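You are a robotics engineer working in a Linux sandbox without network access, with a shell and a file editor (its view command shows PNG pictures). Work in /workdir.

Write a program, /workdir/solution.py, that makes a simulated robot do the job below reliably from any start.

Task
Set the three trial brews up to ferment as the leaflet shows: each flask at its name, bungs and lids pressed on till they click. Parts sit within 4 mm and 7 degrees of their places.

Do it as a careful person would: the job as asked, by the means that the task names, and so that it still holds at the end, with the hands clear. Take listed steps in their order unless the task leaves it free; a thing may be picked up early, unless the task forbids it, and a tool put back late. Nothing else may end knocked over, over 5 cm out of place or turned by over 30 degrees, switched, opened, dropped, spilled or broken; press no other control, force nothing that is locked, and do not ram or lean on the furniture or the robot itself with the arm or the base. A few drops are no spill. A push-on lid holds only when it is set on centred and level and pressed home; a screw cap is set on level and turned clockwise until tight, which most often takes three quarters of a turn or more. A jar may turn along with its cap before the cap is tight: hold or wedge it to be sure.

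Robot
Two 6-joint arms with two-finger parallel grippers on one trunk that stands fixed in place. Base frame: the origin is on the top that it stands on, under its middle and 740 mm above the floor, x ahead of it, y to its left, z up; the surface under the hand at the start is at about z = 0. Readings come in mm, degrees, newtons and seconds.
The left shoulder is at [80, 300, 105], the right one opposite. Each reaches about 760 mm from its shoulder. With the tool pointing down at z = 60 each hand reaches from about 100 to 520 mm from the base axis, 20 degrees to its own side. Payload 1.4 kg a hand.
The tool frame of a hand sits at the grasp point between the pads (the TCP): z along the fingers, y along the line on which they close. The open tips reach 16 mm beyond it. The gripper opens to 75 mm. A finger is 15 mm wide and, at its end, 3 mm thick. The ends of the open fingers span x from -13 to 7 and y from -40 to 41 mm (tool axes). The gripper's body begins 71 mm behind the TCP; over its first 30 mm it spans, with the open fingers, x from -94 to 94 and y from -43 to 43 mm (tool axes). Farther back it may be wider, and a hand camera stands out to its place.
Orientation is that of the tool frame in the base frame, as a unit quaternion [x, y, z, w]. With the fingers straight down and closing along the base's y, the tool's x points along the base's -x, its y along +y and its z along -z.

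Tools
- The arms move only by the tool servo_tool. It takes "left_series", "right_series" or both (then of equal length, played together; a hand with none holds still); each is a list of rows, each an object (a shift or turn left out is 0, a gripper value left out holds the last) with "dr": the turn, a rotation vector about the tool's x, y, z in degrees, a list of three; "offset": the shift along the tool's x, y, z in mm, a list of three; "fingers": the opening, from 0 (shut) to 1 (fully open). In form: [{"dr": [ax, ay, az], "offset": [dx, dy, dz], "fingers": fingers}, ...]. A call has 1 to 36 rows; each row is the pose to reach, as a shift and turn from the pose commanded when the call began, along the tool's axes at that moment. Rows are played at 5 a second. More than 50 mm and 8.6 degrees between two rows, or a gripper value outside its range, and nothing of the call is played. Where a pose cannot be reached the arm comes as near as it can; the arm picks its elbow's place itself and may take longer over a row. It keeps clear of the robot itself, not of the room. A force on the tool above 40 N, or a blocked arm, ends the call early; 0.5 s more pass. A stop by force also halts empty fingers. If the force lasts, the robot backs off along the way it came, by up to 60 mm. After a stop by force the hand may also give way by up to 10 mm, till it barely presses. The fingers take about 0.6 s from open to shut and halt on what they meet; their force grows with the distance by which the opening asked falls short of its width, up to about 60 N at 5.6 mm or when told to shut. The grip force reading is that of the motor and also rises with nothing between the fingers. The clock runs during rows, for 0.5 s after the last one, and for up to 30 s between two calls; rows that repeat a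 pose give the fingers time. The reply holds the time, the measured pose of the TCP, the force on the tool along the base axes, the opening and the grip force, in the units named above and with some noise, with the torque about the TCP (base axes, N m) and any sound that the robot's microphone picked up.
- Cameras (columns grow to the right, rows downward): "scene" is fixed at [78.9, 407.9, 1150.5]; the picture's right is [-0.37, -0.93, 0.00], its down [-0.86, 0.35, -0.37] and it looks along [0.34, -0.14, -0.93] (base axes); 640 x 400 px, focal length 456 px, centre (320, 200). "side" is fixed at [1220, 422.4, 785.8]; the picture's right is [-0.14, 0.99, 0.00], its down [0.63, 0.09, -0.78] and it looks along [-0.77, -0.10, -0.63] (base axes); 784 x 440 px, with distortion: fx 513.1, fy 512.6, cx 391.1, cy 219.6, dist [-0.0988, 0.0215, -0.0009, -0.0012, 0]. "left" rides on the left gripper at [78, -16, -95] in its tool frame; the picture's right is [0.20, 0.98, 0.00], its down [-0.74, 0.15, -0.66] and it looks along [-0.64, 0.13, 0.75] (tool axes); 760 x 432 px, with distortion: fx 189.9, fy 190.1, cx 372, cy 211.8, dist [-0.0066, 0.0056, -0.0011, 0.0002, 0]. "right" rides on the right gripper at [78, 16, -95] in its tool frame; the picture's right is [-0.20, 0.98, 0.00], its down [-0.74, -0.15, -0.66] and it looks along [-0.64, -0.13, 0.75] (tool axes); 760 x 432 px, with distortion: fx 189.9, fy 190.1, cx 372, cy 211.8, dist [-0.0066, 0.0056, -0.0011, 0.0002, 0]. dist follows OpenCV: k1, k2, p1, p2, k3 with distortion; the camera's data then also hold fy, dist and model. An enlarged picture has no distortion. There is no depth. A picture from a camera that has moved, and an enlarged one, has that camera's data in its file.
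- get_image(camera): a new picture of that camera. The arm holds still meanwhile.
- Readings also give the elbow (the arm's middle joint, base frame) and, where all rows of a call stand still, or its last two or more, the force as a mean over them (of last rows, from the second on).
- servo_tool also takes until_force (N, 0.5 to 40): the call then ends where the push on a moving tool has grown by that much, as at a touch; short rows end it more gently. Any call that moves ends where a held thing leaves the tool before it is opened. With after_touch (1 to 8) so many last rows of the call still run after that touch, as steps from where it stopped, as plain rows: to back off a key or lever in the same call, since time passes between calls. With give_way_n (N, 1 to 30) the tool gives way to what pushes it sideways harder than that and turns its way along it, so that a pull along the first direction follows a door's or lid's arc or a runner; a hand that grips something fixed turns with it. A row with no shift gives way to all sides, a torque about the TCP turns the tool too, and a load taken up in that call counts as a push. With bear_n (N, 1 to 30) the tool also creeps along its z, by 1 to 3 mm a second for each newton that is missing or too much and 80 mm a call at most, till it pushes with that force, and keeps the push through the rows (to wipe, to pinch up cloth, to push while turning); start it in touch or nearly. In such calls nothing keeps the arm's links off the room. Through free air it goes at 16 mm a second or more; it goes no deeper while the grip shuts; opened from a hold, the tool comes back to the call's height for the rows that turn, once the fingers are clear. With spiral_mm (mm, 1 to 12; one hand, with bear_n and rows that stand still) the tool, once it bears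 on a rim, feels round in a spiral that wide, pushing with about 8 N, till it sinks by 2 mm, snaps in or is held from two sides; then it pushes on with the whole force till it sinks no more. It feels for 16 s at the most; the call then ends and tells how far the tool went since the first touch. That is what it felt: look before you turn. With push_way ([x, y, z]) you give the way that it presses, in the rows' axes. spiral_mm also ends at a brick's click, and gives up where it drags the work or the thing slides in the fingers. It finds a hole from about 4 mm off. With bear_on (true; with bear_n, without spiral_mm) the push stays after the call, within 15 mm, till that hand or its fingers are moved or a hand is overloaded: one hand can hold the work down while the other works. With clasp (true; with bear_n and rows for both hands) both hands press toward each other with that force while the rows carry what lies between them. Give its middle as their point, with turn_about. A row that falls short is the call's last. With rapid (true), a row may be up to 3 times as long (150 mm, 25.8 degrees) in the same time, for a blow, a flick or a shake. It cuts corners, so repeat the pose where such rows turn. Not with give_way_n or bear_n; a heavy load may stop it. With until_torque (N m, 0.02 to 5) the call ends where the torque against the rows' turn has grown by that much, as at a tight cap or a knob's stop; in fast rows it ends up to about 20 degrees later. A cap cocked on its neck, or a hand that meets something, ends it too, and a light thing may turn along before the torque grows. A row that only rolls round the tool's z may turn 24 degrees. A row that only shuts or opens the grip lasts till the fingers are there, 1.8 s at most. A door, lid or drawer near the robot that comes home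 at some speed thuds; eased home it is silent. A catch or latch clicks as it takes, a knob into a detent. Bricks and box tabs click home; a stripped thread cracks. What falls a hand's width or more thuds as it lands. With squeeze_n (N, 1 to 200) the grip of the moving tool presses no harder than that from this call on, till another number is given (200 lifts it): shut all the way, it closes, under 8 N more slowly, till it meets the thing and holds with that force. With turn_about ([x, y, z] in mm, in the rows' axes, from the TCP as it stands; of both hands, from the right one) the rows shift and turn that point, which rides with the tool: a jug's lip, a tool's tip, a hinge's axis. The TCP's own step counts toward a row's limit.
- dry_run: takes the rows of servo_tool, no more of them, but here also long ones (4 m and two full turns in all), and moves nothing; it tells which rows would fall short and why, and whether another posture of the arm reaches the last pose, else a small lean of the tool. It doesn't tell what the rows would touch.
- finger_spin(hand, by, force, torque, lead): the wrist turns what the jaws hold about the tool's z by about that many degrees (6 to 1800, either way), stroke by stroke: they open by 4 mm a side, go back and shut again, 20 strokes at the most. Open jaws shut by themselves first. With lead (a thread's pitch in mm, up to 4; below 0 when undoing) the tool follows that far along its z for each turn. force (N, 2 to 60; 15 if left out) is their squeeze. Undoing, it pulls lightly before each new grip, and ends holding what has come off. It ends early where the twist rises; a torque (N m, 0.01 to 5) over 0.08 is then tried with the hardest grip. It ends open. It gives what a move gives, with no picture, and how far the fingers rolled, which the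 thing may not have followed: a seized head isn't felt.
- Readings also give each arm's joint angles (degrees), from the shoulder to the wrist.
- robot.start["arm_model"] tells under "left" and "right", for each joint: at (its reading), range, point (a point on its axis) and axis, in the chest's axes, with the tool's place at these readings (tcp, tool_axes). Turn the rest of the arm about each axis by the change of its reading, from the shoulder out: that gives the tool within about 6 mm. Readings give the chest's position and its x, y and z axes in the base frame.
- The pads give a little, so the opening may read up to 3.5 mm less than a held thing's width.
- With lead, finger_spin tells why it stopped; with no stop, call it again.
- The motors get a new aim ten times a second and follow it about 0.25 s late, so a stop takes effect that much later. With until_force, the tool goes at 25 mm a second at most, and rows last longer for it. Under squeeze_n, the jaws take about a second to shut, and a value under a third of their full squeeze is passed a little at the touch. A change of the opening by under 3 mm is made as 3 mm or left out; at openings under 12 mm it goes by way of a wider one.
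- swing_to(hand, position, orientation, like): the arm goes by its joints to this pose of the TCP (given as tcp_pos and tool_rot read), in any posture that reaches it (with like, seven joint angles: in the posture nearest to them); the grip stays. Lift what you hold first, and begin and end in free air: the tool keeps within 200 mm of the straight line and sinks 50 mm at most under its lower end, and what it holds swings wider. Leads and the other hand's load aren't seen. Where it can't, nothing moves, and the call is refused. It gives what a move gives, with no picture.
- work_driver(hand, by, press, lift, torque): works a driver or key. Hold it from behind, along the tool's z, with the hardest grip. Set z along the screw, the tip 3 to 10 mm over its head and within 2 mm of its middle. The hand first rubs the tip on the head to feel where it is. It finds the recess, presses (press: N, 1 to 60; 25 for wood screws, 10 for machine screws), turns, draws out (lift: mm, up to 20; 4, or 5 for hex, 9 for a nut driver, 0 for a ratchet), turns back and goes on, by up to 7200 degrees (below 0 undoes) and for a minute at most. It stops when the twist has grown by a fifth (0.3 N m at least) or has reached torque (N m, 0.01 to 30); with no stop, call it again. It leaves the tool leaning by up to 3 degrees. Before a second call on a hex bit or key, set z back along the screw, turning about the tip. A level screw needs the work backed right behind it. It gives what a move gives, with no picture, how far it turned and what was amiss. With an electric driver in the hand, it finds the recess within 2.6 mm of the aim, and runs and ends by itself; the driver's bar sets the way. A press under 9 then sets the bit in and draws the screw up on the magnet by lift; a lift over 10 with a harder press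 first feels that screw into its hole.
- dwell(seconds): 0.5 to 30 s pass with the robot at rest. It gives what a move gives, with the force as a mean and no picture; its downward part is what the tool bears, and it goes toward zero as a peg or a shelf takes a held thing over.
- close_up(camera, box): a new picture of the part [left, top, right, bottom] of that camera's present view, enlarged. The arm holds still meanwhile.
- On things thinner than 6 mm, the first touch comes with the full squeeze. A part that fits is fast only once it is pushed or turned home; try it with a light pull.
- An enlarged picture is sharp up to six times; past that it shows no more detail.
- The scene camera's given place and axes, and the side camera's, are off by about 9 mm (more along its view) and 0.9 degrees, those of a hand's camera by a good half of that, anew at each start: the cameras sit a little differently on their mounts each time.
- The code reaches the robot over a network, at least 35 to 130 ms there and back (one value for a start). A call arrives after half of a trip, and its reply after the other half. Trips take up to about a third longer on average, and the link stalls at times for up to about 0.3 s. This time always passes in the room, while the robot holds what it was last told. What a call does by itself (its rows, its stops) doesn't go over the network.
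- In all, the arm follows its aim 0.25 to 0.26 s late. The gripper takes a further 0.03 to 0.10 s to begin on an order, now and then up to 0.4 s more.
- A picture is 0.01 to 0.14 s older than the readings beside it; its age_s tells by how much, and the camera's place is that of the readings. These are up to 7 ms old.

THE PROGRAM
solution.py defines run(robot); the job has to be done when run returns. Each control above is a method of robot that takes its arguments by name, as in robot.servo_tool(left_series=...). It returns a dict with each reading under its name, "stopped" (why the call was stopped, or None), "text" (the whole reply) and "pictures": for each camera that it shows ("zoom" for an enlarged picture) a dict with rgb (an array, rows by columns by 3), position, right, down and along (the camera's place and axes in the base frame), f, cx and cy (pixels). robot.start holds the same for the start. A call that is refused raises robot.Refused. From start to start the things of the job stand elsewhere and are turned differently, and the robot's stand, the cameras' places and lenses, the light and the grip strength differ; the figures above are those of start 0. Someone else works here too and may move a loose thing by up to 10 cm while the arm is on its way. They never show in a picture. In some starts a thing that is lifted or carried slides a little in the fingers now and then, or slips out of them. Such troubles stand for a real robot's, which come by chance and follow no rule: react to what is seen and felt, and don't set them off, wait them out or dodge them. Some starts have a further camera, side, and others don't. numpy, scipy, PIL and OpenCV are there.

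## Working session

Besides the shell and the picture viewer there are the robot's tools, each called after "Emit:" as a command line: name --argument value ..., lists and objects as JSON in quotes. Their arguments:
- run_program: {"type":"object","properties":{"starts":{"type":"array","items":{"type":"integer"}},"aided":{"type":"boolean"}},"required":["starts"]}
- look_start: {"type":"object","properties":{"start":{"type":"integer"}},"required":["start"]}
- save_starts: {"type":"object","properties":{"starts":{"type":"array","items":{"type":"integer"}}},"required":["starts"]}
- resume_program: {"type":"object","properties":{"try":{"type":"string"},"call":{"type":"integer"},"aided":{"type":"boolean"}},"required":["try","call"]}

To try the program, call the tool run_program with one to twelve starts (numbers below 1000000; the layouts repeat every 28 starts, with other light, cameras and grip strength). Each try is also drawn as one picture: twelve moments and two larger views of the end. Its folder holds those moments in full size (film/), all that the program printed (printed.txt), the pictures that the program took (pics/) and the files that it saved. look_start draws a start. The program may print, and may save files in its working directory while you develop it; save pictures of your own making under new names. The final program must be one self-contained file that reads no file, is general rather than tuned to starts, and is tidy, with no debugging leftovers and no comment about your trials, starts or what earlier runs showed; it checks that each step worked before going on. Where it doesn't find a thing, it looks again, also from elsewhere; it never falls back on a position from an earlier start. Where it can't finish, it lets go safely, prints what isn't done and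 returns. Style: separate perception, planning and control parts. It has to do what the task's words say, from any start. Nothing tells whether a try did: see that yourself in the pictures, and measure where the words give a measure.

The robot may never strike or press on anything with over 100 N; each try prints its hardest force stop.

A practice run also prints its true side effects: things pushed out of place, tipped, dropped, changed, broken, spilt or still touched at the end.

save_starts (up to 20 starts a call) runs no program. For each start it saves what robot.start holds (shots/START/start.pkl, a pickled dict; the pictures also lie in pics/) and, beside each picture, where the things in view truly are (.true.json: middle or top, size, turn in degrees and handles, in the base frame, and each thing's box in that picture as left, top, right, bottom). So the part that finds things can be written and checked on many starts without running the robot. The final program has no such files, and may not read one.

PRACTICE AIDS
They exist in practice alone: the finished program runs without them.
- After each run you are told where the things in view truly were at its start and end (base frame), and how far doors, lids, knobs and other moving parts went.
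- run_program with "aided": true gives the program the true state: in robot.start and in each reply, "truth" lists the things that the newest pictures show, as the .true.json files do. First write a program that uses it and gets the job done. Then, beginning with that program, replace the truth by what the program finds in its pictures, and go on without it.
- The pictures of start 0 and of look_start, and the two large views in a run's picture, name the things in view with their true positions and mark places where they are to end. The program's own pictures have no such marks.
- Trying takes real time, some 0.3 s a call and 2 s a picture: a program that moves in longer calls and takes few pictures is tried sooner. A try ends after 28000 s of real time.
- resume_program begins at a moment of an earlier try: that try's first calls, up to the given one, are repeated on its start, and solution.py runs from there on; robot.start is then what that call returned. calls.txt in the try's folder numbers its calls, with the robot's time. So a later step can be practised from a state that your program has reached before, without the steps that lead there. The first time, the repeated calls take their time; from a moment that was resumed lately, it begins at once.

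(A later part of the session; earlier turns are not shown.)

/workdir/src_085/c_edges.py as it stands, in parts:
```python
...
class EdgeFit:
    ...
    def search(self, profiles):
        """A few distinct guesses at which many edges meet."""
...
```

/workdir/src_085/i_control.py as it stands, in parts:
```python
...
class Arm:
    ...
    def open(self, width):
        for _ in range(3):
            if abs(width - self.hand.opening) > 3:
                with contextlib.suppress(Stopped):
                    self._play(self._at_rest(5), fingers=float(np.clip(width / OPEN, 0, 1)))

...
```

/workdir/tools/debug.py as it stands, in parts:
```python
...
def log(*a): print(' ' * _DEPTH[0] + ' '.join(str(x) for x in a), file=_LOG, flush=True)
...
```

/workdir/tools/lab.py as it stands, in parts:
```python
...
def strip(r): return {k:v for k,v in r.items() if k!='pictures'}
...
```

Emit:
run_program --starts '[245,233,242,239,241,251,243,228,232,224,225,226]'

```text
start 245: the program ran to its end; ended at 1036 s after 869 calls; force stops 0; side effects: none; picture: runs/086_start245/film.png
truly, at the start (base frame, mm): flask stand middle [408.0, 217.0, 12.0], turned -133.0 degrees; cider flask middle [444.0, 459.0, 78.0], turned -122.0 degrees; plum wine flask middle [719.0, 386.0, 78.0], turned -145.0 degrees; ginger beer flask middle [612.0, 507.0, 78.0], turned -125.0 degrees; catch jar middle [643.0, 275.0, 58.0], turned -151.0 degrees; airlock cup middle [419.0, -5.0, 52.0], turned -144.0 degrees; airlock float middle [153.0, 110.0, 15.0], turned -149.0 degrees; airlock cup middle [362.0, -46.0, 52.0], turned -144.0 degrees; airlock float middle [196.0, 156.0, 15.0], turned -133.0 degrees; blow-off tube middle [328.0, -128.0, 88.0], turned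 126.0 degrees; bored bung middle [226.0, 30.0, 14.0], turned -151.0 degrees; bored bung middle [194.0, -39.0, 14.0], turned -150.0 degrees; bored bung middle [170.0, -117.0, 14.0], turned -115.0 degrees; airlock lid middle [86.0, 124.0, 6.0], turned -134.0 degrees; airlock lid middle [61.0, -120.0, 6.0], turned -151.0 degrees; airlock holder middle [358.0, -49.0, 35.0], turned -144.0 degrees
truly, at the end (base frame, mm): flask stand middle [408.0, 217.0, 12.0], turned -133.0 degrees; cider flask middle [511.0, 322.0, 86.0], turned -129.0 degrees; plum wine flask middle [440.0, 245.0, 86.0], turned -155.0 degrees; ginger beer flask middle [366.0, 166.0, 86.0], turned 174.0 degrees; catch jar middle [306.0, 99.0, 66.0], turned 174.0 degrees; airlock cup middle [440.0, 245.0, 195.0], turned -43.0 degrees; airlock float middle [437.0, 244.0, 203.0], turned -51.0 degrees; airlock cup middle [511.0, 322.0, 195.0], turned -37.0 degrees; airlock float middle [511.0, 323.0, 203.0], turned -44.0 degrees; blow-off tube middle [338.0, 135.0, 140.0], turned -134.0 degrees; bored bung middle [511.0, 322.0, 161.0], turned -129.0 degrees; bored bung middle [366.0, 166.0, 161.0], turned -96.0 degrees; bored bung middle [440.0, 245.0, 161.0], turned -65.0 degrees; airlock lid middle [511.0, 322.0, 235.0], turned -74.0 degrees; airlock lid middle [440.0, 245.0, 235.0], turned -9.0 degrees
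own ci 0.3,-1.4 pl 0.7,-0.9 gi -1.2,0.1 wa 1.8,-1.0
placed 14 calls 869 sim 1036 real 2055 wait 1945 []

start 233: the program ran to its end; ended at 924 s after 848 calls; force stops 0; side effects: none; picture: runs/086_start233/film.png
truly, at the start (base frame, mm): flask stand middle [451.0, 250.0, 12.0], turned -146.0 degrees; cider flask middle [589.0, 533.0, 78.0], turned -108.0 degrees; plum wine flask middle [784.0, 385.0, 78.0], turned -134.0 degrees; ginger beer flask middle [732.0, 520.0, 78.0], turned -124.0 degrees; catch jar middle [652.0, 429.0, 58.0], turned -151.0 degrees; airlock cup middle [435.0, 26.0, 52.0], turned -128.0 degrees; airlock float middle [228.0, 206.0, 15.0], turned -133.0 degrees; airlock cup middle [392.0, -29.0, 52.0], turned -128.0 degrees; airlock float middle [135.0, 124.0, 15.0], turned -109.0 degrees; blow-off tube middle [383.0, -117.0, 88.0], turned 142.0 degrees; bored bung middle [279.0, 47.0, 14.0], turned -130.0 degrees; bored bung middle [232.0, -10.0, 14.0], turned -126.0 degrees; bored bung middle [194.0, -86.0, 14.0], turned -155.0 degrees; airlock lid middle [139.0, 34.0, 6.0], turned -121.0 degrees; airlock lid middle [68.0, 71.0, 6.0], turned -129.0 degrees; airlock holder middle [389.0, -33.0, 35.0], turned -128.0 degrees
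truly, at the end (base frame, mm): flask stand middle [451.0, 250.0, 12.0], turned -146.0 degrees; cider flask middle [574.0, 328.0, 86.0], turned -155.0 degrees; plum wine flask middle [488.0, 266.0, 86.0], turned -153.0 degrees; ginger beer flask middle [401.0, 209.0, 86.0], turned 176.0 degrees; catch jar middle [325.0, 159.0, 66.0], turned 171.0 degrees; airlock cup middle [488.0, 266.0, 195.0], turned -24.0 degrees; airlock float middle [575.0, 327.0, 203.0], turned -56.0 degrees; airlock cup middle [574.0, 328.0, 195.0], turned -104.0 degrees; airlock float middle [487.0, 267.0, 203.0], turned -121.0 degrees; blow-off tube middle [365.0, 186.0, 141.0], turned -146.0 degrees; bored bung middle [488.0, 266.0, 161.0], turned -63.0 degrees; bored bung middle [574.0, 328.0, 161.0], turned -65.0 degrees; bored bung middle [401.0, 209.0, 161.0], turned -94.0 degrees; airlock lid middle [488.0, 266.0, 235.0], turned -62.0 degrees; airlock lid middle [574.0, 328.0, 235.0], turned 2.0 degrees; airlock holder middle [388.0, -30.0, 35.0], turned -129.0 degrees
own ci -0.1,0.1 pl -1.3,0.4 gi -2.2,0.4 wa 1.4,-0.6
placed 14 calls 848 sim 924 real 1878 wait 1768 []

start 242: the program ran to its end; ended at 1014 s after 918 calls; force stops 0; side effects: none; picture: runs/086_start242/film.png
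truly, at the start (base frame, mm): flask stand middle [426.0, 295.0, 12.0], turned -125.0 degrees; cider flask middle [544.0, 593.0, 78.0], turned -131.0 degrees; plum wine flask middle [702.0, 459.0, 78.0], turned -153.0 degrees; ginger beer flask middle [672.0, 621.0, 78.0], turned -122.0 degrees; catch jar middle [708.0, 335.0, 58.0], turned -131.0 degrees; airlock cup middle [386.0, -43.0, 52.0], turned -170.0 degrees; airlock float middle [134.0, 234.0, 15.0], turned -147.0 degrees; airlock cup middle [317.0, -55.0, 52.0], turned -170.0 degrees; airlock float middle [162.0, 200.0, 15.0], turned -163.0 degrees; blow-off tube middle [251.0, -114.0, 88.0], turned 100.0 degrees; bored bung middle [264.0, 71.0, 14.0], turned -138.0 degrees; bored bung middle [192.0, 54.0, 14.0], turned -139.0 degrees; bored bung middle [108.0, -50.0, 14.0], turned -123.0 degrees; airlock lid middle [47.0, 143.0, 6.0], turned -161.0 degrees; airlock lid middle [101.0, 95.0, 6.0], turned -115.0 degrees; airlock holder middle [312.0, -55.0, 35.0], turned -170.0 degrees
truly, at the end (base frame, mm): flask stand middle [426.0, 295.0, 12.0], turned -125.0 degrees; cider flask middle [514.0, 413.0, 86.0], turned -138.0 degrees; plum wine flask middle [452.0, 325.0, 86.0], turned -175.0 degrees; ginger beer flask middle [394.0, 238.0, 86.0], turned 161.0 degrees; catch jar middle [338.0, 165.0, 66.0], turned -160.0 degrees; airlock cup middle [452.0, 324.0, 195.0], turned -49.0 degrees; airlock float middle [512.0, 410.0, 203.0], turned -95.0 degrees; airlock cup middle [514.0, 412.0, 195.0], turned -90.0 degrees; airlock float middle [451.0, 324.0, 203.0], turned -62.0 degrees; blow-off tube middle [368.0, 204.0, 141.0], turned -127.0 degrees; bored bung middle [452.0, 325.0, 161.0], turned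 -85.0 degrees; bored bung middle [394.0, 238.0, 161.0], turned -109.0 degrees; bored bung middle [514.0, 413.0, 161.0], turned -48.0 degrees; airlock lid middle [514.0, 412.0, 235.0], turned -22.0 degrees; airlock lid middle [452.0, 324.0, 235.0], turned 6.0 degrees; airlock holder middle [312.0, -54.0, 35.0], turned -171.0 degrees
own ci 0.3,-1.3 pl 1.6,-1.0 gi -0.0,1.2 wa 2.0,-1.3
placed 14 calls 918 sim 1014 real 2020 wait 1904 []

start 239: the program ran to its end; ended at 927 s after 793 calls; force stops 1, the hardest at 40 N; side effects: none; picture: runs/086_start239/film.png
truly, at the start (base frame, mm): flask stand middle [417.0, 231.0, 12.0], turned -133.0 degrees; cider flask middle [592.0, 467.0, 78.0], turned -145.0 degrees; plum wine flask middle [789.0, 339.0, 78.0], turned -120.0 degrees; ginger beer flask middle [719.0, 538.0, 78.0], turned -124.0 degrees; catch jar middle [671.0, 258.0, 58.0], turned -136.0 degrees; airlock cup middle [457.0, -27.0, 52.0], turned -160.0 degrees; airlock float middle [211.0, 58.0, 15.0], turned -117.0 degrees; airlock cup middle [391.0, -51.0, 52.0], turned -160.0 degrees; airlock float middle [133.0, 88.0, 15.0], turned -147.0 degrees; blow-off tube middle [336.0, -121.0, 88.0], turned 110.0 degrees; bored bung middle [180.0, 145.0, 14.0], turned -166.0 degrees; bored bung middle [264.0, 37.0, 14.0], turned -151.0 degrees; bored bung middle [224.0, -109.0, 14.0], turned -166.0 degrees; airlock lid middle [152.0, -58.0, 6.0], turned -169.0 degrees; airlock lid middle [81.0, -168.0, 6.0], turned -149.0 degrees; airlock holder middle [386.0, -53.0, 35.0], turned -160.0 degrees
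truly, at the end (base frame, mm): flask stand middle [417.0, 231.0, 12.0], turned -133.0 degrees; cider flask middle [520.0, 332.0, 86.0], turned -158.0 degrees; plum wine flask middle [447.0, 256.0, 86.0], turned -158.0 degrees; ginger beer flask middle [378.0, 181.0, 86.0], turned -164.0 degrees; catch jar middle [314.0, 113.0, 66.0], turned -165.0 degrees; airlock cup middle [447.0, 255.0, 195.0], turned -85.0 degrees; airlock float middle [448.0, 255.0, 203.0], turned -71.0 degrees; airlock cup middle [520.0, 332.0, 195.0], turned -44.0 degrees; airlock float middle [521.0, 332.0, 203.0], turned -29.0 degrees; blow-off tube middle [348.0, 149.0, 142.0], turned -133.0 degrees; bored bung middle [447.0, 256.0, 161.0], turned -158.0 degrees; bored bung middle [520.0, 332.0, 161.0], turned -158.0 degrees; bored bung middle [378.0, 181.0, 161.0], turned -164.0 degrees; airlock lid middle [447.0, 255.0, 235.0], turned -108.0 degrees; airlock lid middle [520.0, 332.0, 235.0], turned -50.0 degrees
own ci 0.9,0.1 pl -0.0,-0.9 gi -1.5,-1.5 wa 2.2,-1.1
placed 14 calls 793 sim 927 real 1878 wait 1776 ['400 press: stopped in row 6 (left hand): the force on the tool passed its limit a']

start 241: the program ran to its end; ended at 1102 s after 978 calls; force stops 0; side effects: none; picture: runs/086_start241/film.png
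truly, at the start (base frame, mm): flask stand middle [443.0, 260.0, 12.0], turned -142.0 degrees; cider flask middle [671.0, 480.0, 78.0], turned -132.0 degrees; plum wine flask middle [822.0, 337.0, 78.0], turned -140.0 degrees; ginger beer flask middle [706.0, 590.0, 78.0], turned -168.0 degrees; catch jar middle [693.0, 275.0, 58.0], turned -141.0 degrees; airlock cup middle [402.0, -63.0, 52.0], turned -157.0 degrees; airlock float middle [200.0, 204.0, 15.0], turned -129.0 degrees; airlock cup middle [337.0, -90.0, 52.0], turned -157.0 degrees; airlock float middle [172.0, 88.0, 15.0], turned -118.0 degrees; blow-off tube middle [286.0, -162.0, 88.0], turned 113.0 degrees; bored bung middle [269.0, 61.0, 14.0], turned -161.0 degrees; bored bung middle [223.0, 6.0, 14.0], turned -154.0 degrees; bored bung middle [177.0, -71.0, 14.0], turned -126.0 degrees; airlock lid middle [108.0, 53.0, 6.0], turned -116.0 degrees; airlock lid middle [49.0, 107.0, 6.0], turned -125.0 degrees; airlock holder middle [333.0, -92.0, 35.0], turned -157.0 degrees
truly, at the end (base frame, mm): flask stand middle [443.0, 260.0, 12.0], turned -142.0 degrees; cider flask middle [560.0, 342.0, 86.0], turned 162.0 degrees; plum wine flask middle [478.0, 279.0, 86.0], turned -168.0 degrees; ginger beer flask middle [394.0, 216.0, 86.0], turned -169.0 degrees; catch jar middle [324.0, 158.0, 66.0], turned -173.0 degrees; airlock cup middle [478.0, 280.0, 195.0], turned -56.0 degrees; airlock float middle [561.0, 343.0, 203.0], turned -32.0 degrees; airlock cup middle [560.0, 343.0, 195.0], turned -105.0 degrees; airlock float middle [478.0, 280.0, 203.0], turned -34.0 degrees; blow-off tube middle [361.0, 189.0, 140.0], turned -140.0 degrees; bored bung middle [560.0, 342.0, 161.0], turned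 -108.0 degrees; bored bung middle [478.0, 279.0, 161.0], turned -78.0 degrees; bored bung middle [394.0, 216.0, 161.0], turned -79.0 degrees; airlock lid middle [478.0, 280.0, 235.0], turned 15.0 degrees; airlock lid middle [560.0, 343.0, 235.0], turned 20.0 degrees; airlock holder middle [335.0, -90.0, 35.0], turned -159.0 degrees
own ci 1.6,-1.1 pl -0.4,-0.6 gi 1.2,-1.0 wa 2.0,1.9
placed 14 calls 978 sim 1102 real 2216 wait 2093 ["257 put: the plum can't be set down as it is held", "257 put: the plum can't be set down as it is held", "257 put: the plum can't be set down as it is held"]

start 251: the program ran to its end; ended at 1360 s after 1106 calls; force stops 0; side effects: none; picture: runs/086_start251/film.png
truly, at the start (base frame, mm): flask stand middle [436.0, 89.0, 12.0], turned -175.0 degrees; cider flask middle [712.0, 81.0, 78.0], turned -152.0 degrees; plum wine flask middle [805.0, -77.0, 78.0], turned 171.0 degrees; ginger beer flask middle [800.0, 194.0, 78.0], turned -152.0 degrees; catch jar middle [573.0, -113.0, 58.0], turned -173.0 degrees; airlock cup middle [299.0, -122.0, 52.0], turned 166.0 degrees; airlock float middle [326.0, 210.0, 15.0], turned -175.0 degrees; airlock cup middle [231.0, -106.0, 52.0], turned 166.0 degrees; airlock float middle [221.0, 216.0, 15.0], turned -146.0 degrees; blow-off tube middle [147.0, -133.0, 88.0], turned 76.0 degrees; bored bung middle [165.0, 20.0, 14.0], turned 170.0 degrees; bored bung middle [101.0, 37.0, 14.0], turned 177.0 degrees; bored bung middle [45.0, -77.0, 14.0], turned -173.0 degrees; airlock lid middle [187.0, 85.0, 6.0], turned -173.0 degrees; airlock lid middle [-12.0, 200.0, 6.0], turned -150.0 degrees; leaflet middle [551.0, -296.0, 133.0], turned 175.0 degrees
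truly, at the end (base frame, mm): flask stand middle [436.0, 89.0, 12.0], turned -175.0 degrees; cider flask middle [582.0, 97.0, 86.0], turned -154.0 degrees; plum wine flask middle [475.0, 87.0, 86.0], turned -111.0 degrees; ginger beer flask middle [374.0, 78.0, 86.0], turned 179.0 degrees; catch jar middle [281.0, 71.0, 66.0], turned 179.0 degrees; airlock cup middle [475.0, 87.0, 195.0], turned -102.0 degrees; airlock float middle [473.0, 88.0, 203.0], turned 172.0 degrees; airlock cup middle [582.0, 97.0, 195.0], turned -82.0 degrees; airlock float middle [585.0, 96.0, 203.0], turned 180.0 degrees; blow-off tube middle [330.0, 75.0, 142.0], turned -175.0 degrees; bored bung middle [374.0, 78.0, 161.0], turned 179.0 degrees; bored bung middle [475.0, 87.0, 161.0], turned -111.0 degrees; bored bung middle [582.0, 97.0, 161.0], turned -154.0 degrees; airlock lid middle [475.0, 87.0, 235.0], turned -177.0 degrees; airlock lid middle [582.0, 97.0, 235.0], turned 134.0 degrees; leaflet middle [552.0, -302.0, 133.0], turned 176.0 degrees
own ci 0.6,-0.1 pl 0.7,-0.2 gi -1.6,-0.0 wa 2.0,-0.7
placed 14 calls 1106 sim 1360 real 2723 wait 2576 ['232 glide: stopped (right hand): the held thing left the tool; the commanded pose', "232 glide: the arm can't reach there", "232 recover: the arm can't back off", "635 confirm: the bung doesn't sit as it should", '694 press: stopped in row 12 (left hand): the arm was blocked; the commanded pose', '696 press: stopped in row 11 (left hand): the arm was blocked; the commanded pose', '698 press: stopped in row 11 (left hand): the arm was blocked (hand on something ']

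start 243: the program ran to its end; ended at 1078 s after 961 calls; force stops 0; side effects: none; picture: runs/086_start243/film.png
truly, at the start (base frame, mm): flask stand middle [413.0, 319.0, 12.0], turned -125.0 degrees; cider flask middle [611.0, 535.0, 78.0], turned -140.0 degrees; plum wine flask middle [735.0, 504.0, 78.0], turned -129.0 degrees; ginger beer flask middle [599.0, 665.0, 78.0], turned -120.0 degrees; catch jar middle [634.0, 226.0, 58.0], turned -102.0 degrees; airlock cup middle [292.0, -25.0, 52.0], turned -99.0 degrees; airlock float middle [276.0, 113.0, 15.0], turned -115.0 degrees; airlock cup middle [282.0, -95.0, 52.0], turned -99.0 degrees; airlock float middle [155.0, 279.0, 15.0], turned -108.0 degrees; blow-off tube middle [317.0, -176.0, 88.0], turned 171.0 degrees; bored bung middle [371.0, 19.0, 14.0], turned -159.0 degrees; bored bung middle [195.0, 67.0, 14.0], turned -156.0 degrees; bored bung middle [129.0, -40.0, 14.0], turned -153.0 degrees; airlock lid middle [53.0, 143.0, 6.0], turned -165.0 degrees; airlock lid middle [97.0, 48.0, 6.0], turned -173.0 degrees; airlock holder middle [281.0, -100.0, 35.0], turned -99.0 degrees
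truly, at the end (base frame, mm): flask stand middle [413.0, 319.0, 12.0], turned -125.0 degrees; cider flask middle [499.0, 435.0, 86.0], turned -159.0 degrees; plum wine flask middle [440.0, 348.0, 86.0], turned 172.0 degrees; ginger beer flask middle [380.0, 265.0, 86.0], turned -166.0 degrees; catch jar middle [327.0, 188.0, 66.0], turned -112.0 degrees; airlock cup middle [440.0, 348.0, 195.0], turned -31.0 degrees; airlock float middle [441.0, 348.0, 203.0], turned -109.0 degrees; airlock cup middle [499.0, 435.0, 195.0], turned -21.0 degrees; airlock float middle [499.0, 434.0, 203.0], turned -52.0 degrees; blow-off tube middle [355.0, 229.0, 142.0], turned -126.0 degrees; bored bung middle [499.0, 435.0, 161.0], turned -69.0 degrees; bored bung middle [440.0, 348.0, 161.0], turned -98.0 degrees; bored bung middle [380.0, 265.0, 161.0], turned -76.0 degrees; airlock lid middle [499.0, 435.0, 235.0], turned -6.0 degrees; airlock lid middle [440.0, 348.0, 235.0], turned -39.0 degrees
own ci 0.4,-1.4 pl -1.2,0.3 gi -1.7,-0.8 wa 2.2,-1.1
placed 14 calls 961 sim 1078 real 2149 wait 2031 ["486 confirm: the bung doesn't sit as it should"]

start 228: the program ran to its end; ended at 964 s after 803 calls; force stops 0; side effects: none; picture: runs/086_start228/film.png
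truly, at the start (base frame, mm): flask stand middle [422.0, 279.0, 12.0], turned -139.0 degrees; cider flask middle [503.0, 597.0, 78.0], turned -121.0 degrees; plum wine flask middle [802.0, 369.0, 78.0], turned -110.0 degrees; ginger beer flask middle [646.0, 568.0, 78.0], turned -148.0 degrees; catch jar middle [688.0, 423.0, 58.0], turned -167.0 degrees; airlock cup middle [388.0, -49.0, 52.0], turned -163.0 degrees; airlock float middle [234.0, 262.0, 15.0], turned -157.0 degrees; airlock cup middle [322.0, -69.0, 52.0], turned -163.0 degrees; airlock float middle [174.0, 46.0, 15.0], turned -134.0 degrees; blow-off tube middle [264.0, -137.0, 88.0], turned 107.0 degrees; bored bung middle [396.0, 78.0, 14.0], turned -165.0 degrees; bored bung middle [257.0, 73.0, 14.0], turned -105.0 degrees; bored bung middle [142.0, -4.0, 14.0], turned -130.0 degrees; airlock lid middle [104.0, 110.0, 6.0], turned -133.0 degrees; airlock lid middle [-7.0, 102.0, 6.0], turned -146.0 degrees; airlock holder middle [317.0, -71.0, 35.0], turned -163.0 degrees
truly, at the end (base frame, mm): flask stand middle [422.0, 279.0, 12.0], turned -139.0 degrees; cider flask middle [534.0, 370.0, 86.0], turned -137.0 degrees; plum wine flask middle [454.0, 300.0, 86.0], turned -141.0 degrees; ginger beer flask middle [375.0, 231.0, 86.0], turned -165.0 degrees; catch jar middle [307.0, 172.0, 66.0], turned 150.0 degrees; airlock cup middle [454.0, 300.0, 195.0], turned -80.0 degrees; airlock float middle [536.0, 370.0, 203.0], turned -88.0 degrees; airlock cup middle [534.0, 370.0, 195.0], turned -82.0 degrees; airlock float middle [457.0, 300.0, 203.0], turned -78.0 degrees; blow-off tube middle [343.0, 204.0, 140.0], turned -138.0 degrees; bored bung middle [454.0, 300.0, 161.0], turned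 -141.0 degrees; bored bung middle [375.0, 231.0, 161.0], turned -75.0 degrees; bored bung middle [534.0, 370.0, 161.0], turned -47.0 degrees; airlock lid middle [534.0, 370.0, 235.0], turned 2.0 degrees; airlock lid middle [454.0, 300.0, 235.0], turned -59.0 degrees; airlock holder middle [315.0, -67.0, 35.0], turned -163.0 degrees
own ci -0.5,-0.3 pl 0.9,0.1 gi -0.4,-0.6 wa 1.6,-0.3
placed 14 calls 803 sim 964 real 1909 wait 1804 []

start 232: the program ran to its end; ended at 893 s after 743 calls; force stops 0; side effects: none; picture: runs/086_start232/film.png
truly, at the start (base frame, mm): flask stand middle [424.0, 247.0, 12.0], turned -144.0 degrees; cider flask middle [610.0, 432.0, 78.0], turned -139.0 degrees; plum wine flask middle [736.0, 349.0, 78.0], turned -131.0 degrees; ginger beer flask middle [717.0, 500.0, 78.0], turned -138.0 degrees; catch jar middle [615.0, 239.0, 58.0], turned -108.0 degrees; airlock cup middle [424.0, -19.0, 52.0], turned -142.0 degrees; airlock float middle [291.0, 34.0, 15.0], turned -166.0 degrees; airlock cup middle [369.0, -63.0, 52.0], turned -142.0 degrees; airlock float middle [254.0, 67.0, 15.0], turned -126.0 degrees; blow-off tube middle [340.0, -147.0, 88.0], turned 129.0 degrees; bored bung middle [235.0, 10.0, 14.0], turned -148.0 degrees; bored bung middle [206.0, -117.0, 14.0], turned -153.0 degrees; bored bung middle [131.0, -87.0, 14.0], turned -140.0 degrees; airlock lid middle [61.0, 79.0, 6.0], turned -167.0 degrees; airlock lid middle [140.0, 24.0, 6.0], turned -168.0 degrees; airlock holder middle [365.0, -66.0, 35.0], turned -142.0 degrees
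truly, at the end (base frame, mm): flask stand middle [424.0, 247.0, 12.0], turned -144.0 degrees; cider flask middle [543.0, 327.0, 86.0], turned -170.0 degrees; plum wine flask middle [458.0, 266.0, 86.0], turned -171.0 degrees; ginger beer flask middle [372.0, 205.0, 86.0], turned -157.0 degrees; catch jar middle [299.0, 152.0, 66.0], turned -134.0 degrees; airlock cup middle [458.0, 266.0, 195.0], turned -35.0 degrees; airlock float middle [458.0, 267.0, 203.0], turned -148.0 degrees; airlock cup middle [542.0, 327.0, 195.0], turned -94.0 degrees; airlock float middle [541.0, 328.0, 203.0], turned -107.0 degrees; blow-off tube middle [338.0, 181.0, 140.0], turned -144.0 degrees; bored bung middle [543.0, 327.0, 161.0], turned -170.0 degrees; bored bung middle [458.0, 266.0, 161.0], turned -81.0 degrees; bored bung middle [372.0, 205.0, 161.0], turned -67.0 degrees; airlock lid middle [542.0, 327.0, 235.0], turned -17.0 degrees; airlock lid middle [458.0, 266.0, 235.0], turned -98.0 degrees; airlock holder middle [362.0, -60.0, 35.0], turned -143.0 degrees
own ci 1.1,-1.6 pl 2.0,-0.9 gi -1.4,-0.3 wa 2.4,-0.8
placed 14 calls 743 sim 893 real 1823 wait 1727 []

start 224: the program ran to its end; ended at 982 s after 833 calls; force stops 0; side effects: none; picture: runs/086_start224/film.png
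truly, at the start (base frame, mm): flask stand middle [441.0, 209.0, 12.0], turned -139.0 degrees; cider flask middle [576.0, 471.0, 78.0], turned -145.0 degrees; plum wine flask middle [725.0, 341.0, 78.0], turned -140.0 degrees; ginger beer flask middle [659.0, 579.0, 78.0], turned -106.0 degrees; catch jar middle [628.0, 212.0, 58.0], turned -134.0 degrees; airlock cup middle [347.0, -97.0, 52.0], turned -100.0 degrees; airlock float middle [253.0, 36.0, 15.0], turned -136.0 degrees; airlock cup middle [335.0, -166.0, 52.0], turned -99.0 degrees; airlock float middle [94.0, 69.0, 15.0], turned -147.0 degrees; blow-off tube middle [370.0, -247.0, 88.0], turned 173.0 degrees; bored bung middle [391.0, -5.0, 14.0], turned -153.0 degrees; bored bung middle [277.0, -21.0, 14.0], turned -101.0 degrees; bored bung middle [168.0, -124.0, 14.0], turned -133.0 degrees; airlock lid middle [141.0, -39.0, 6.0], turned -133.0 degrees; airlock lid middle [128.0, -183.0, 6.0], turned -140.0 degrees; airlock holder middle [335.0, -172.0, 35.0], turned -99.0 degrees
truly, at the end (base frame, mm): flask stand middle [441.0, 209.0, 12.0], turned -139.0 degrees; cider flask middle [554.0, 298.0, 86.0], turned 174.0 degrees; plum wine flask middle [473.0, 231.0, 86.0], turned -142.0 degrees; ginger beer flask middle [393.0, 162.0, 86.0], turned -176.0 degrees; catch jar middle [326.0, 103.0, 66.0], turned -157.0 degrees; airlock cup middle [473.0, 230.0, 195.0], turned -46.0 degrees; airlock float middle [473.0, 230.0, 203.0], turned -105.0 degrees; airlock cup middle [554.0, 298.0, 195.0], turned -36.0 degrees; airlock float middle [555.0, 298.0, 203.0], turned -22.0 degrees; blow-off tube middle [362.0, 135.0, 140.0], turned -140.0 degrees; bored bung middle [554.0, 298.0, 161.0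], turned -96.0 degrees; bored bung middle [473.0, 231.0, 161.0], turned -52.0 degrees; bored bung middle [393.0, 162.0, 161.0], turned -86.0 degrees; airlock lid middle [473.0, 230.0, 235.0], turned -55.0 degrees; airlock lid middle [554.0, 298.0, 235.0], turned -32.0 degrees; airlock holder middle [331.0, -167.0, 35.0], turned -101.0 degrees
own ci -0.1,1.3 pl 0.9,-1.2 gi -1.0,-0.5 wa 1.3,-1.0
placed 14 calls 833 sim 982 real 1946 wait 1841 []

start 225: the program ran to its end; ended at 1114 s after 915 calls; force stops 1, the hardest at 40 N; side effects: none; picture: runs/086_start225/film.png
truly, at the start (base frame, mm): flask stand middle [235.0, 326.0, 12.0], turned -88.0 degrees; cider flask middle [120.0, 626.0, 78.0], turned -104.0 degrees; plum wine flask middle [316.0, 729.0, 78.0], turned -102.0 degrees; ginger beer flask middle [162.0, 760.0, 78.0], turned -121.0 degrees; catch jar middle [264.0, 616.0, 58.0], turned -59.0 degrees; airlock cup middle [451.0, 165.0, 52.0], turned -95.0 degrees; airlock float middle [83.0, 119.0, 15.0], turned -122.0 degrees; airlock cup middle [444.0, 95.0, 52.0], turned -95.0 degrees; airlock float middle [193.0, 58.0, 15.0], turned -62.0 degrees; blow-off tube middle [484.0, 16.0, 88.0], turned 175.0 degrees; bored bung middle [338.0, 67.0, 14.0], turned -100.0 degrees; bored bung middle [259.0, 32.0, 14.0], turned -93.0 degrees; bored bung middle [131.0, 48.0, 14.0], turned -55.0 degrees; airlock lid middle [117.0, -46.0, 6.0], turned -103.0 degrees; airlock lid middle [127.0, -108.0, 6.0], turned -90.0 degrees; leaflet middle [573.0, 441.0, 133.0], turned -102.0 degrees
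truly, at the end (base frame, mm): flask stand middle [235.0, 326.0, 12.0], turned -88.0 degrees; cider flask middle [234.0, 470.0, 86.0], turned -156.0 degrees; plum wine flask middle [239.0, 365.0, 86.0], turned -122.0 degrees; ginger beer flask middle [243.0, 261.0, 86.0], turned 151.0 degrees; catch jar middle [246.0, 170.0, 66.0], turned -143.0 degrees; airlock cup middle [239.0, 365.0, 195.0], turned -16.0 degrees; airlock float middle [235.0, 470.0, 203.0], turned 62.0 degrees; airlock cup middle [234.0, 470.0, 195.0], turned 4.0 degrees; airlock float middle [236.0, 364.0, 203.0], turned 42.0 degrees; blow-off tube middle [244.0, 218.0, 141.0], turned -89.0 degrees; bored bung middle [239.0, 365.0, 161.0], turned -32.0 degrees; bored bung middle [243.0, 261.0, 161.0], turned -29.0 degrees; bored bung middle [234.0, 470.0, 161.0], turned 24.0 degrees; airlock lid middle [234.0, 470.0, 235.0], turned 77.0 degrees; airlock lid middle [239.0, 365.0, 235.0], turned 26.0 degrees; pressing plate middle [219.0, -787.0, 20.0], turned -90.0 degrees
own ci -0.2,-1.4 pl 0.9,-1.0 gi -1.2,-1.2 wa 1.8,-1.3
placed 14 calls 915 sim 1114 real 2288 wait 2162 ['187 glide: stopped in row 7 (left hand): the held thing left the tool; the comman', '468 press: stopped in row 8 (left hand): the force on the tool passed its limit a', '682 take: the float has been moved']

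start 226: the program ran to its end; ended at 865 s after 729 calls; force stops 0; side effects: none; picture: runs/086_start226/film.png
truly, at the start (base frame, mm): flask stand middle [392.0, 202.0, 12.0], turned -135.0 degrees; cider flask middle [569.0, 505.0, 78.0], turned -140.0 degrees; plum wine flask middle [618.0, 350.0, 78.0], turned -146.0 degrees; ginger beer flask middle [792.0, 460.0, 78.0], turned -136.0 degrees; catch jar middle [689.0, 287.0, 58.0], turned -168.0 degrees; airlock cup middle [447.0, 1.0, 52.0], turned -137.0 degrees; airlock float middle [146.0, 145.0, 15.0], turned -132.0 degrees; airlock cup middle [396.0, -47.0, 52.0], turned -137.0 degrees; airlock float middle [228.0, 41.0, 15.0], turned -167.0 degrees; blow-off tube middle [373.0, -132.0, 88.0], turned 133.0 degrees; bored bung middle [324.0, -2.0, 14.0], turned -121.0 degrees; bored bung middle [261.0, -31.0, 14.0], turned -108.0 degrees; bored bung middle [251.0, -125.0, 14.0], turned -136.0 degrees; airlock lid middle [134.0, -84.0, 6.0], turned -131.0 degrees; airlock lid middle [73.0, -142.0, 6.0], turned -157.0 degrees; airlock holder middle [392.0, -50.0, 35.0], turned -137.0 degrees
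truly, at the end (base frame, mm): flask stand middle [392.0, 202.0, 12.0], turned -135.0 degrees; cider flask middle [496.0, 299.0, 86.0], turned -169.0 degrees; plum wine flask middle [422.0, 226.0, 86.0], turned 172.0 degrees; ginger beer flask middle [348.0, 153.0, 86.0], turned 170.0 degrees; catch jar middle [284.0, 89.0, 66.0], turned 69.0 degrees; airlock cup middle [423.0, 226.0, 195.0], turned -46.0 degrees; airlock float middle [424.0, 225.0, 203.0], turned -5.0 degrees; airlock cup middle [497.0, 299.0, 195.0], turned -24.0 degrees; airlock float middle [496.0, 299.0, 203.0], turned 156.0 degrees; blow-off tube middle [318.0, 123.0, 141.0], turned -135.0 degrees; bored bung middle [496.0, 299.0, 161.0], turned -79.0 degrees; bored bung middle [422.0, 226.0, 161.0], turned -98.0 degrees; bored bung middle [348.0, 153.0, 161.0], turned -100.0 degrees; airlock lid middle [423.0, 226.0, 235.0], turned -58.0 degrees; airlock lid middle [497.0, 299.0, 235.0], turned -54.0 degrees; airlock holder middle [391.0, -49.0, 35.0], turned -138.0 degrees
own ci 1.2,-1.2 pl 2.1,-1.1 gi 0.0,-1.5 wa 2.2,-0.7
placed 14 calls 729 sim 865 real 1844 wait 1728 []
```

```bash
cd /workdir; cat tools/judge.py; python3 tools/judge.py <<'E'
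245 408 217 -133|511 322|440 245|366 166|306 99|338 135 140|437 244 511 323|511 322 440 245
233 451 250 -146|574 328|488 266|401 209|325 159|365 186 141|575 327 487 267|488 266 574 328
242 426 295 -125|514 413|452 325|394 238|338 165|368 204 141|512 410 451 324|514 412 452 324
239 417 231 -133|520 332|447 256|378 181|314 113|348 149 142|448 255 521 332|447 255 520 332
241 443 260 -142|560 342|478 279|394 216|324 158|361 189 140|561 343 478 280|478 280 560 343
251 436 89 -175|582 97|475 87|374 78|281 71|330 75 142|473 88 585 96|475 87 582 97
243 413 319 -125|499 435|440 348|380 265|327 188|355 229 142|441 348 499 434|499 435 440 348
228 422 279 -139|534 370|454 300|375 231|307 172|343 204 140|536 370 457 300|534 370 454 300
232 424 247 -144|543 327|458 266|372 205|299 152|338 181 140|458 267 541 328|542 327 458 266
224 441 209 -139|554 298|473 231|393 162|326 103|362 135 140|473 230 555 298|473 230 554 298
225 235 326 -88|234 470|239 365|243 261|246 170|244 218 141|235 470 236 364|234 470 239 365
226 392 202 -135|496 299|422 226|348 153|284 89|318 123 141|424 225 496 299|423 226 497 299
E
cut -c1-150 runs/086_start251/log.txt | grep -v "round\| bear " | grep -B16 -A26 -m1 "FAIL"
```

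```text
# lines: start  stand x y yaw | cider | plum | ginger | jar | tube x y z yaw | floats | lids
import sys, numpy as np
exec(open('/workdir/tools/dev.py').read())
for l in sys.stdin:
    if not l.strip(): continue
    p=[np.array(x.split(),float) for x in l.split('|')]; S=inverse(upright((*p[0][1:3],0),p[0][3]*DEG)); out=[]
    rel=lambda v,x:(apply(S,np.array([*v[:2],0.]))[:2]-(x,6))
    for n,v in zip(('cider','plum','ginger','water'),p[1:5]): out.append(f'{n[:2]} {np.hypot(*rel(v,WELLS[n][0])):.1f}')
    out.append(f'tube {np.linalg.norm([*rel(p[5],108.7),p[5][2]-142]):.1f}')
    for name,vs in (('float',p[6]),('lid',p[7])):
        out.append(name+' '+' '.join(f"{min(np.hypot(*rel(v,WELLS[n][0])) for n in ('cider','plum')):.1f}" for v in vs.reshape(-1,2)))
    print(int(p[0][0]),' '.join(out))
245 ci 3.1 pl 2.9 gi 2.2 wa 0.9 tube 2.6 float 3.2 4.1 lid 3.1 2.9
233 ci 2.0 pl 1.5 gi 0.6 wa 1.1 tube 2.2 float 1.0 0.6 lid 1.5 2.0
242 ci 2.7 pl 2.0 gi 0.5 wa 4.0 tube 1.9 float 2.1 2.9 lid 1.7 1.9
239 ci 1.0 pl 1.7 gi 1.9 wa 1.8 tube 1.8 float 1.3 1.2 lid 2.0 1.0
241 ci 2.7 pl 0.9 gi 1.7 wa 1.9 tube 2.1 float 1.5 0.2 lid 0.2 1.8
251 ci 1.7 pl 1.5 gi 2.3 wa 1.9 tube 2.3 float 3.7 4.0 lid 1.5 1.7
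243 ci 2.2 pl 0.9 gi 2.8 wa 2.1 tube 2.5 float 0.4 2.1 lid 2.2 0.9
228 ci 1.4 pl 2.2 gi 2.1 wa 2.1 tube 2.3 float 0.7 1.1 lid 1.4 2.2
232 ci 1.9 pl 1.9 gi 3.1 wa 3.3 tube 3.7 float 2.3 3.9 lid 2.9 1.9
224 ci 1.6 pl 2.1 gi 2.9 wa 2.0 tube 2.9 float 2.2 1.7 lid 2.2 1.6
225 ci 2.2 pl 1.3 gi 0.4 wa 1.4 tube 1.3 float 1.5 4.2 lid 2.2 1.3
226 ci 3.1 pl 2.5 gi 2.6 wa 2.8 tube 2.7 float 1.2 3.1 lid 1.5 2.2
  [212] left ginger 54/53 at [61.6  8.2  8.3] tilt 0.5
  [213] scene stand 74/75 at [432.6  88.7   0.4] tilt 0.1
== checkpoint 213 placed 2 real 416 wait 394
[213 t190] place plum:pl cider:ci
 chose ('plum', 'plum') 0.08 [802.1 -78.6]
 [213 t190] park L 1.22
 [214 t196] take R plum h-1/p100 on stand
  [221] right plum 50/50 at [802.5 -78.8  -0.2] tilt 0.0
  [222] glide miss [-1.1  2.2  0.3] z 145.9
  [223] come_in miss [-2.1  3.1  0.7] z 143.5
  [224] right plum 54/53 at [802.8 -79.3  -0.2] tilt 0.0
  [225] come_in miss [ 0.2 -0.2  0.1] z 142.9
  [226] right plum 54/54 at [802.9 -79.5  -0.2] tilt 0.0
  [227] shut 37.6 53.6
  [228] right plum 56/56 at [143.3   0.  -16.6] tilt 0.4 w 37.6
  !! 232 ['stopped (right hand): the held thing left the tool; the commanded pose is now the measured one']
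  FAIL glide stopped (right hand): the held thing left the tool; the commanded pose is now the measured one
[232 t225] recover stopped (right hand): the held thing left the tool; the commanded pose is now the measured one
 FAIL glide the arm can't reach there
 FAIL recover the arm can't back off
[232 t225] recover the arm can't back off
[233 t226] place plum:pl cider:ci
 chose ('cider', 'cider') 0.82 [709.9  78.9]
 [233 t226] park R 1.22
 [234 t234] take L cider h-25/p75 on stand
  [240] left cider 53/53 at [709.5  78.4   0.1] tilt 0.0
  [241] glide miss [-2.3 -3.2 -2.3] z 145.0
  [242] come_in miss [-1.5 -3.1 -0.8] z 142.3
  [243] left cider 50/52 at [709.7  78.4   0.1] tilt 0.0
  [244] come_in miss [-0.9 -0.4 -2.1] z 141.0
  [245] left cider 47/47 at [709.7  78.3   0.1] tilt 0.0
  [246] come_in miss [-0.7 -0.3 -0.1] z 143.0
  [247] left cider 47/47 at [709.7  78.3   0.1] tilt 0.0
  [248] shut 37.6 53.1
  [249] left cider 52/53 at [137.8  -0.   37.2] tilt 0.4 w 37.6
  [253] glide miss [ -0.7   0.8 -10.8] z 162.0
  [254] left cider 53/52 at [137.9  -0.2  36.9] tilt 1.3 w 37.6
  [258] glide miss [-1.2  0.7 -9.1] z 173.8
  [259] left cider 53/52 at [137.9  -0.3  36.9] tilt 1.5 w 37.6
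 [259 t262] put L on stand
  leaving 0.76 h-25/p75
  [266] left cider 49/53 off [63.9 27.8 45.1] tilt [1.9 0.6] w 37.6
  [272] scene stand 70/74 off [-2.9  0.2 32.5] tilt [0.9 0. ] w 37.6
```

```bash
cd /workdir; cut -c1-150 runs/086_start225/log.txt | grep -v "round\| bear " | grep -B8 -A22 -m1 "FAIL"; echo; cut -c1-150 runs/086_start241/log.txt | grep -v "round\| bear " | grep -B14 -A16 -m1 "FAIL"
```

```text
  [181] left cider 57/58 at [114.2 624.7  -0.1] tilt 0.0
  [182] glide miss [-0.5 -0.1  0.2] z 156.3
  [183] come_in miss [-0.4 -1.3 -1.2] z 141.7
  [184] left cider 67/67 at [114.1 624.7  -0.1] tilt 0.0
  [185] shut 36.7 49.9
  [186] left cider 65/65 at [ 87.8   1.3 117.5] tilt 0.1 w 36.7
  !! 187 ['stopped in row 7 (left hand): the held thing left the tool; the commanded pose is now the measured one']
  lead from 6.0 to 9.0 [ 0.  -0.3 -1.4  1.  -0.3 -0.4] planned [ 0.  -1.4 -1.5 -4.4 -0.1  0. ] F [0.4, -0.4, -3.5]
  FAIL glide stopped in row 7 (left hand): the held thing left the tool; the commanded pose is now the measured one
[187 t221] recover stopped in row 7 (left hand): the held thing left the tool; the commanded pose is now the measured one
 [188] glide miss [-0.   0.4 -1.2] z 190.4
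 [189 t224] find cider
  [191] fit ginger [470. 318.] (0.2, 186)
  again scene cider False [118.2 654.2]
  again right cider False [118.2 654.2]
  [194] left cider NO 19/19 at [118.2 654.2   0. ] tilt 0.0
  [196] fit cider [-22. 702.] (0.09, 261)
  [197] fit cider [-84. 721.] (0.09, 263)
  [198] fit cider [-108.  658.] (0.15, 264)
  [199] fit cider [-129.  880.] (0.11, 232)
  [200] fit ginger [507. 874.] (0.08, 202)
  [201] fit ginger [568. 815.] (0.08, 233)
  [202] fit ginger [563. 890.] (0.11, 232)
  [203] fit ginger [545. 946.] (0.09, 232)
  again left cider False [118.2 654.2]
  [204] side cider 68/67 at [113.1 621.5   0. ] tilt 0.0
[204 t224] place cider:ci
 chose ('cider', 'cider') 1.18 [113.1 621.5]
 [204 t224] park R 1.22
 [204 t224] take L cider h83/p35 on stand
  [210] left cider 58/58 at [113.1 621.6   0.1] tilt 0.0

  [242] come_in miss [-0.1  1.6 -3.2] z 139.8
  [243] left plum 46/48 at [821.5 339.3  -0.1] tilt 0.1
  [244] come_in miss [ 0.2 -0.6 -3.9] z 139.0
  [245] left plum 45/45 at [822.  338.3  -0.1] tilt 0.1
  [246] come_in miss [-0.5 -1.5 -1.1] z 141.7
  [247] left plum 49/49 at [822.3 337.8  -0.1] tilt 0.1
  [248] shut 36.7 51.8
  slid False 30 42 29 25 36 29 24 31 30 16 24 20
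  [250] left plum 43/43 at [141.    1.9 -13.3] tilt 0.2 w 36.7
  [255] glide miss [ 0.6 -1.  -6.4] z 164.6
  slid False 32 44 28 29 40 27 26 29 28 20 23 22
  [257] left plum 44/43 at [141.1   2.3 -13.4] tilt 1.3 w 36.4
 [257 t229] put L on stand
  leaving -1.0 h45/p100
  FAIL put the plum can't be set down as it is held
 [257 t229] recover the plum can't be set down as it is held
 [257 t229] put L on stand
  leaving -1.0 h45/p100
  FAIL put the plum can't be set down as it is held
 [257 t229] recover the plum can't be set down as it is held
 [257 t229] put L on stand
  leaving -1.0 h45/p100
  FAIL put the plum can't be set down as it is held
[257 t229] recover the plum can't be set down as it is held
leaving -1.0 h-172/p100
leaving -1.0 h-172/p100
leaving -1.0 h-172/p100
leaving -1.0 h-172/p100
leaving 0.09 h23/p100
[257 t229] put L on bench
 leaving 0.09 h23/p100
```

```bash
cd /workdir; cat > /tmp/v.py <<'E'
import glob,re
n=0
for f in sorted(glob.glob('runs/0[6-8]*/log.txt')):
    s=open(f).read(); L=s.split('\n'); n+=1; cur=''; takes=0
    for l in L:
        m=re.search(r'\] (take|put) (\w) (.*)',l)
        if m:
            cur=(cur if m[1]=='put' else '')+' '+m[1]+' '+m[3]; takes+=m[1]=='take'
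        if '!!' in l and ('left the' in l or 'thud' in l): print(f[5:-8],takes,cur[:70],'|',l.strip()[:60],'| placed',(re.findall(r'placed (\d+)',s) or ['?'])[-1])
print(n)
E
python3 /tmp/v.py
```

```text
068_start19 3  take plum h36/p85 | !! 189 ['stopped (left hand): the held thing left the tool;  | placed 14
068_start20 1  take water h37/p65 | !! 77 ['stopped in row 7 (left hand): the held thing left th | placed 7
068_start20 4  take plum h3/p90 | !! 212 ['stopped (left hand): the held thing left the tool;  | placed 7
077_start105 3  take plum h5/p70 on stand put on stand | !! 184 ['stopped (left hand): the held thing left the tool;  | placed 14
077_start106 3  take plum h12/p85 on stand put on stand | !! 194 ['stopped (left hand): the held thing left the tool;  | placed 2
083_start132 3  take plum h4/p90 on stand | !! 161 ['stopped (left hand): the held thing left the tool;  | placed 14
083_start139 1  take water h-36/p60 on stand | !! 63 ['stopped in row 8 (left hand): the held thing left th | placed 2
083_start139 4  take cider h-18/p70 on stand put on stand | !! 204 ['stopped (left hand): the held thing left the tool;  | placed 2
083_start158 1  take water h-1/p60 on stand | !! 90 ['stopped in row 7 (left hand): the held thing left th | placed 14
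083_start158 2  take water h0/p60 on stand | !! 109 ['stopped in row 7 (left hand): the held thing left t | placed 14
085_start217 15  take tube h-54/p40 on bung put on bung | !! 820 ['heard: thud'] | placed 13
086_start225 4  take cider h80/p35 on stand | !! 187 ['stopped in row 7 (left hand): the held thing left t | placed 14
086_start251 3  take plum h-1/p100 on stand | !! 232 ['stopped (right hand): the held thing left the tool; | placed 14
112
```

```bash
cd /workdir; sed -n '/^def flask/,/^def /p;/^def jar/,/^def /p' src/b_shapes.py | head -50; cat > /tmp/w.py <<'E'
import glob,re,numpy as np
for f in sorted(glob.glob('runs/077*/log.txt')+glob.glob('runs/08*/log.txt')):
    L=open(f).read().split('\n'); takes=0; out=[]; z0=None
    for i,l in enumerate(L):
        m=re.search(r'\] take (\w) (\w+)',l)
        if m: takes+=1; kind=m[2]
        if 'slid True' in l: out.append((takes,kind))
    if out: print(f[5:-8],out)
E
python3 /tmp/w.py; grep -n "flask\|jar" src/b_shapes.py
```

```text
def flask_shape(liquid):
    return Shape([Lathe([(0, 0, liquid, ""), (33, 0, liquid, ""), (34.5, 3, liquid, ""), (34.5, 16, liquid, "|"),
                         (34.5, 32, liquid, ""), (36.25, 39.5, "paper", "o|"), (36.25, 75.9, liquid, "o"),
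                         (34.5, 84, liquid, "|"), (34.5, 105.5, "any", "o"), (34.5, 110, "any", "|"),
                         (18, 127, "any", "o|"), (18, 151, "any", ""), (19.2, 151, "any", "|"),
                         (19.2, 155, "any", "o"), (14.4, 155, "any", "o"), (14.4, 130, "any", "")])],
                 [round_hull([(36, 0), (36, 109), (18, 127)]), round_hull([(18, 127), (19, 155)])])


def lid_shape(side):
077_start101 [(15, 'lid')]
077_start105 [(16, 'tube')]
077_start113 [(12, 'lid')]
077_start27 [(8, 'bung'), (16, 'lid')]
077_start55 [(9, 'bung'), (9, 'bung'), (9, 'bung'), (9, 'bung'), (9, 'bung'), (17, 'lid')]
077_start99 [(10, 'float')]
083_start132 [(7, 'bung')]
083_start134 [(3, 'plum'), (13, 'lid')]
083_start140 [(10, 'float')]
083_start150 [(13, 'lid')]
083_start158 [(15, 'float')]
083_start159 [(11, 'float')]
083_start166 [(7, 'bung'), (12, 'float')]
083_start171 [(8, 'bung')]
084_start204 [(11, 'float'), (13, 'lid'), (13, 'lid'), (13, 'lid')]
084_start205 [(11, 'float'), (16, 'tube')]
084_start210 [(10, 'float'), (10, 'float'), (10, 'float'), (13, 'lid')]
084_start211 [(10, 'float')]
085_start213 [(10, 'bung'), (10, 'bung'), (13, 'float'), (16, 'lid'), (16, 'lid'), (16, 'lid')]
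085_start214 [(17, 'tube'), (17, 'tube'), (17, 'tube')]
085_start217 [(2, 'ginger'), (15, 'tube'), (15, 'tube'), (15, 'tube')]
085_start218 [(13, 'lid')]
085_start220 [(2, 'ginger')]
085_start221 [(2, 'ginger'), (13, 'lid')]
085_start222 [(10, 'float')]
085_start223 [(9, 'bung')]
086_start225 [(14, 'lid')]
086_start226 [(11, 'float')]
086_start228 [(10, 'float')]
086_start241 [(6, 'bung'), (14, 'lid')]
284:def flask_shape(liquid):
313:    **{name: flask_shape(name) for name in BREWS},
```

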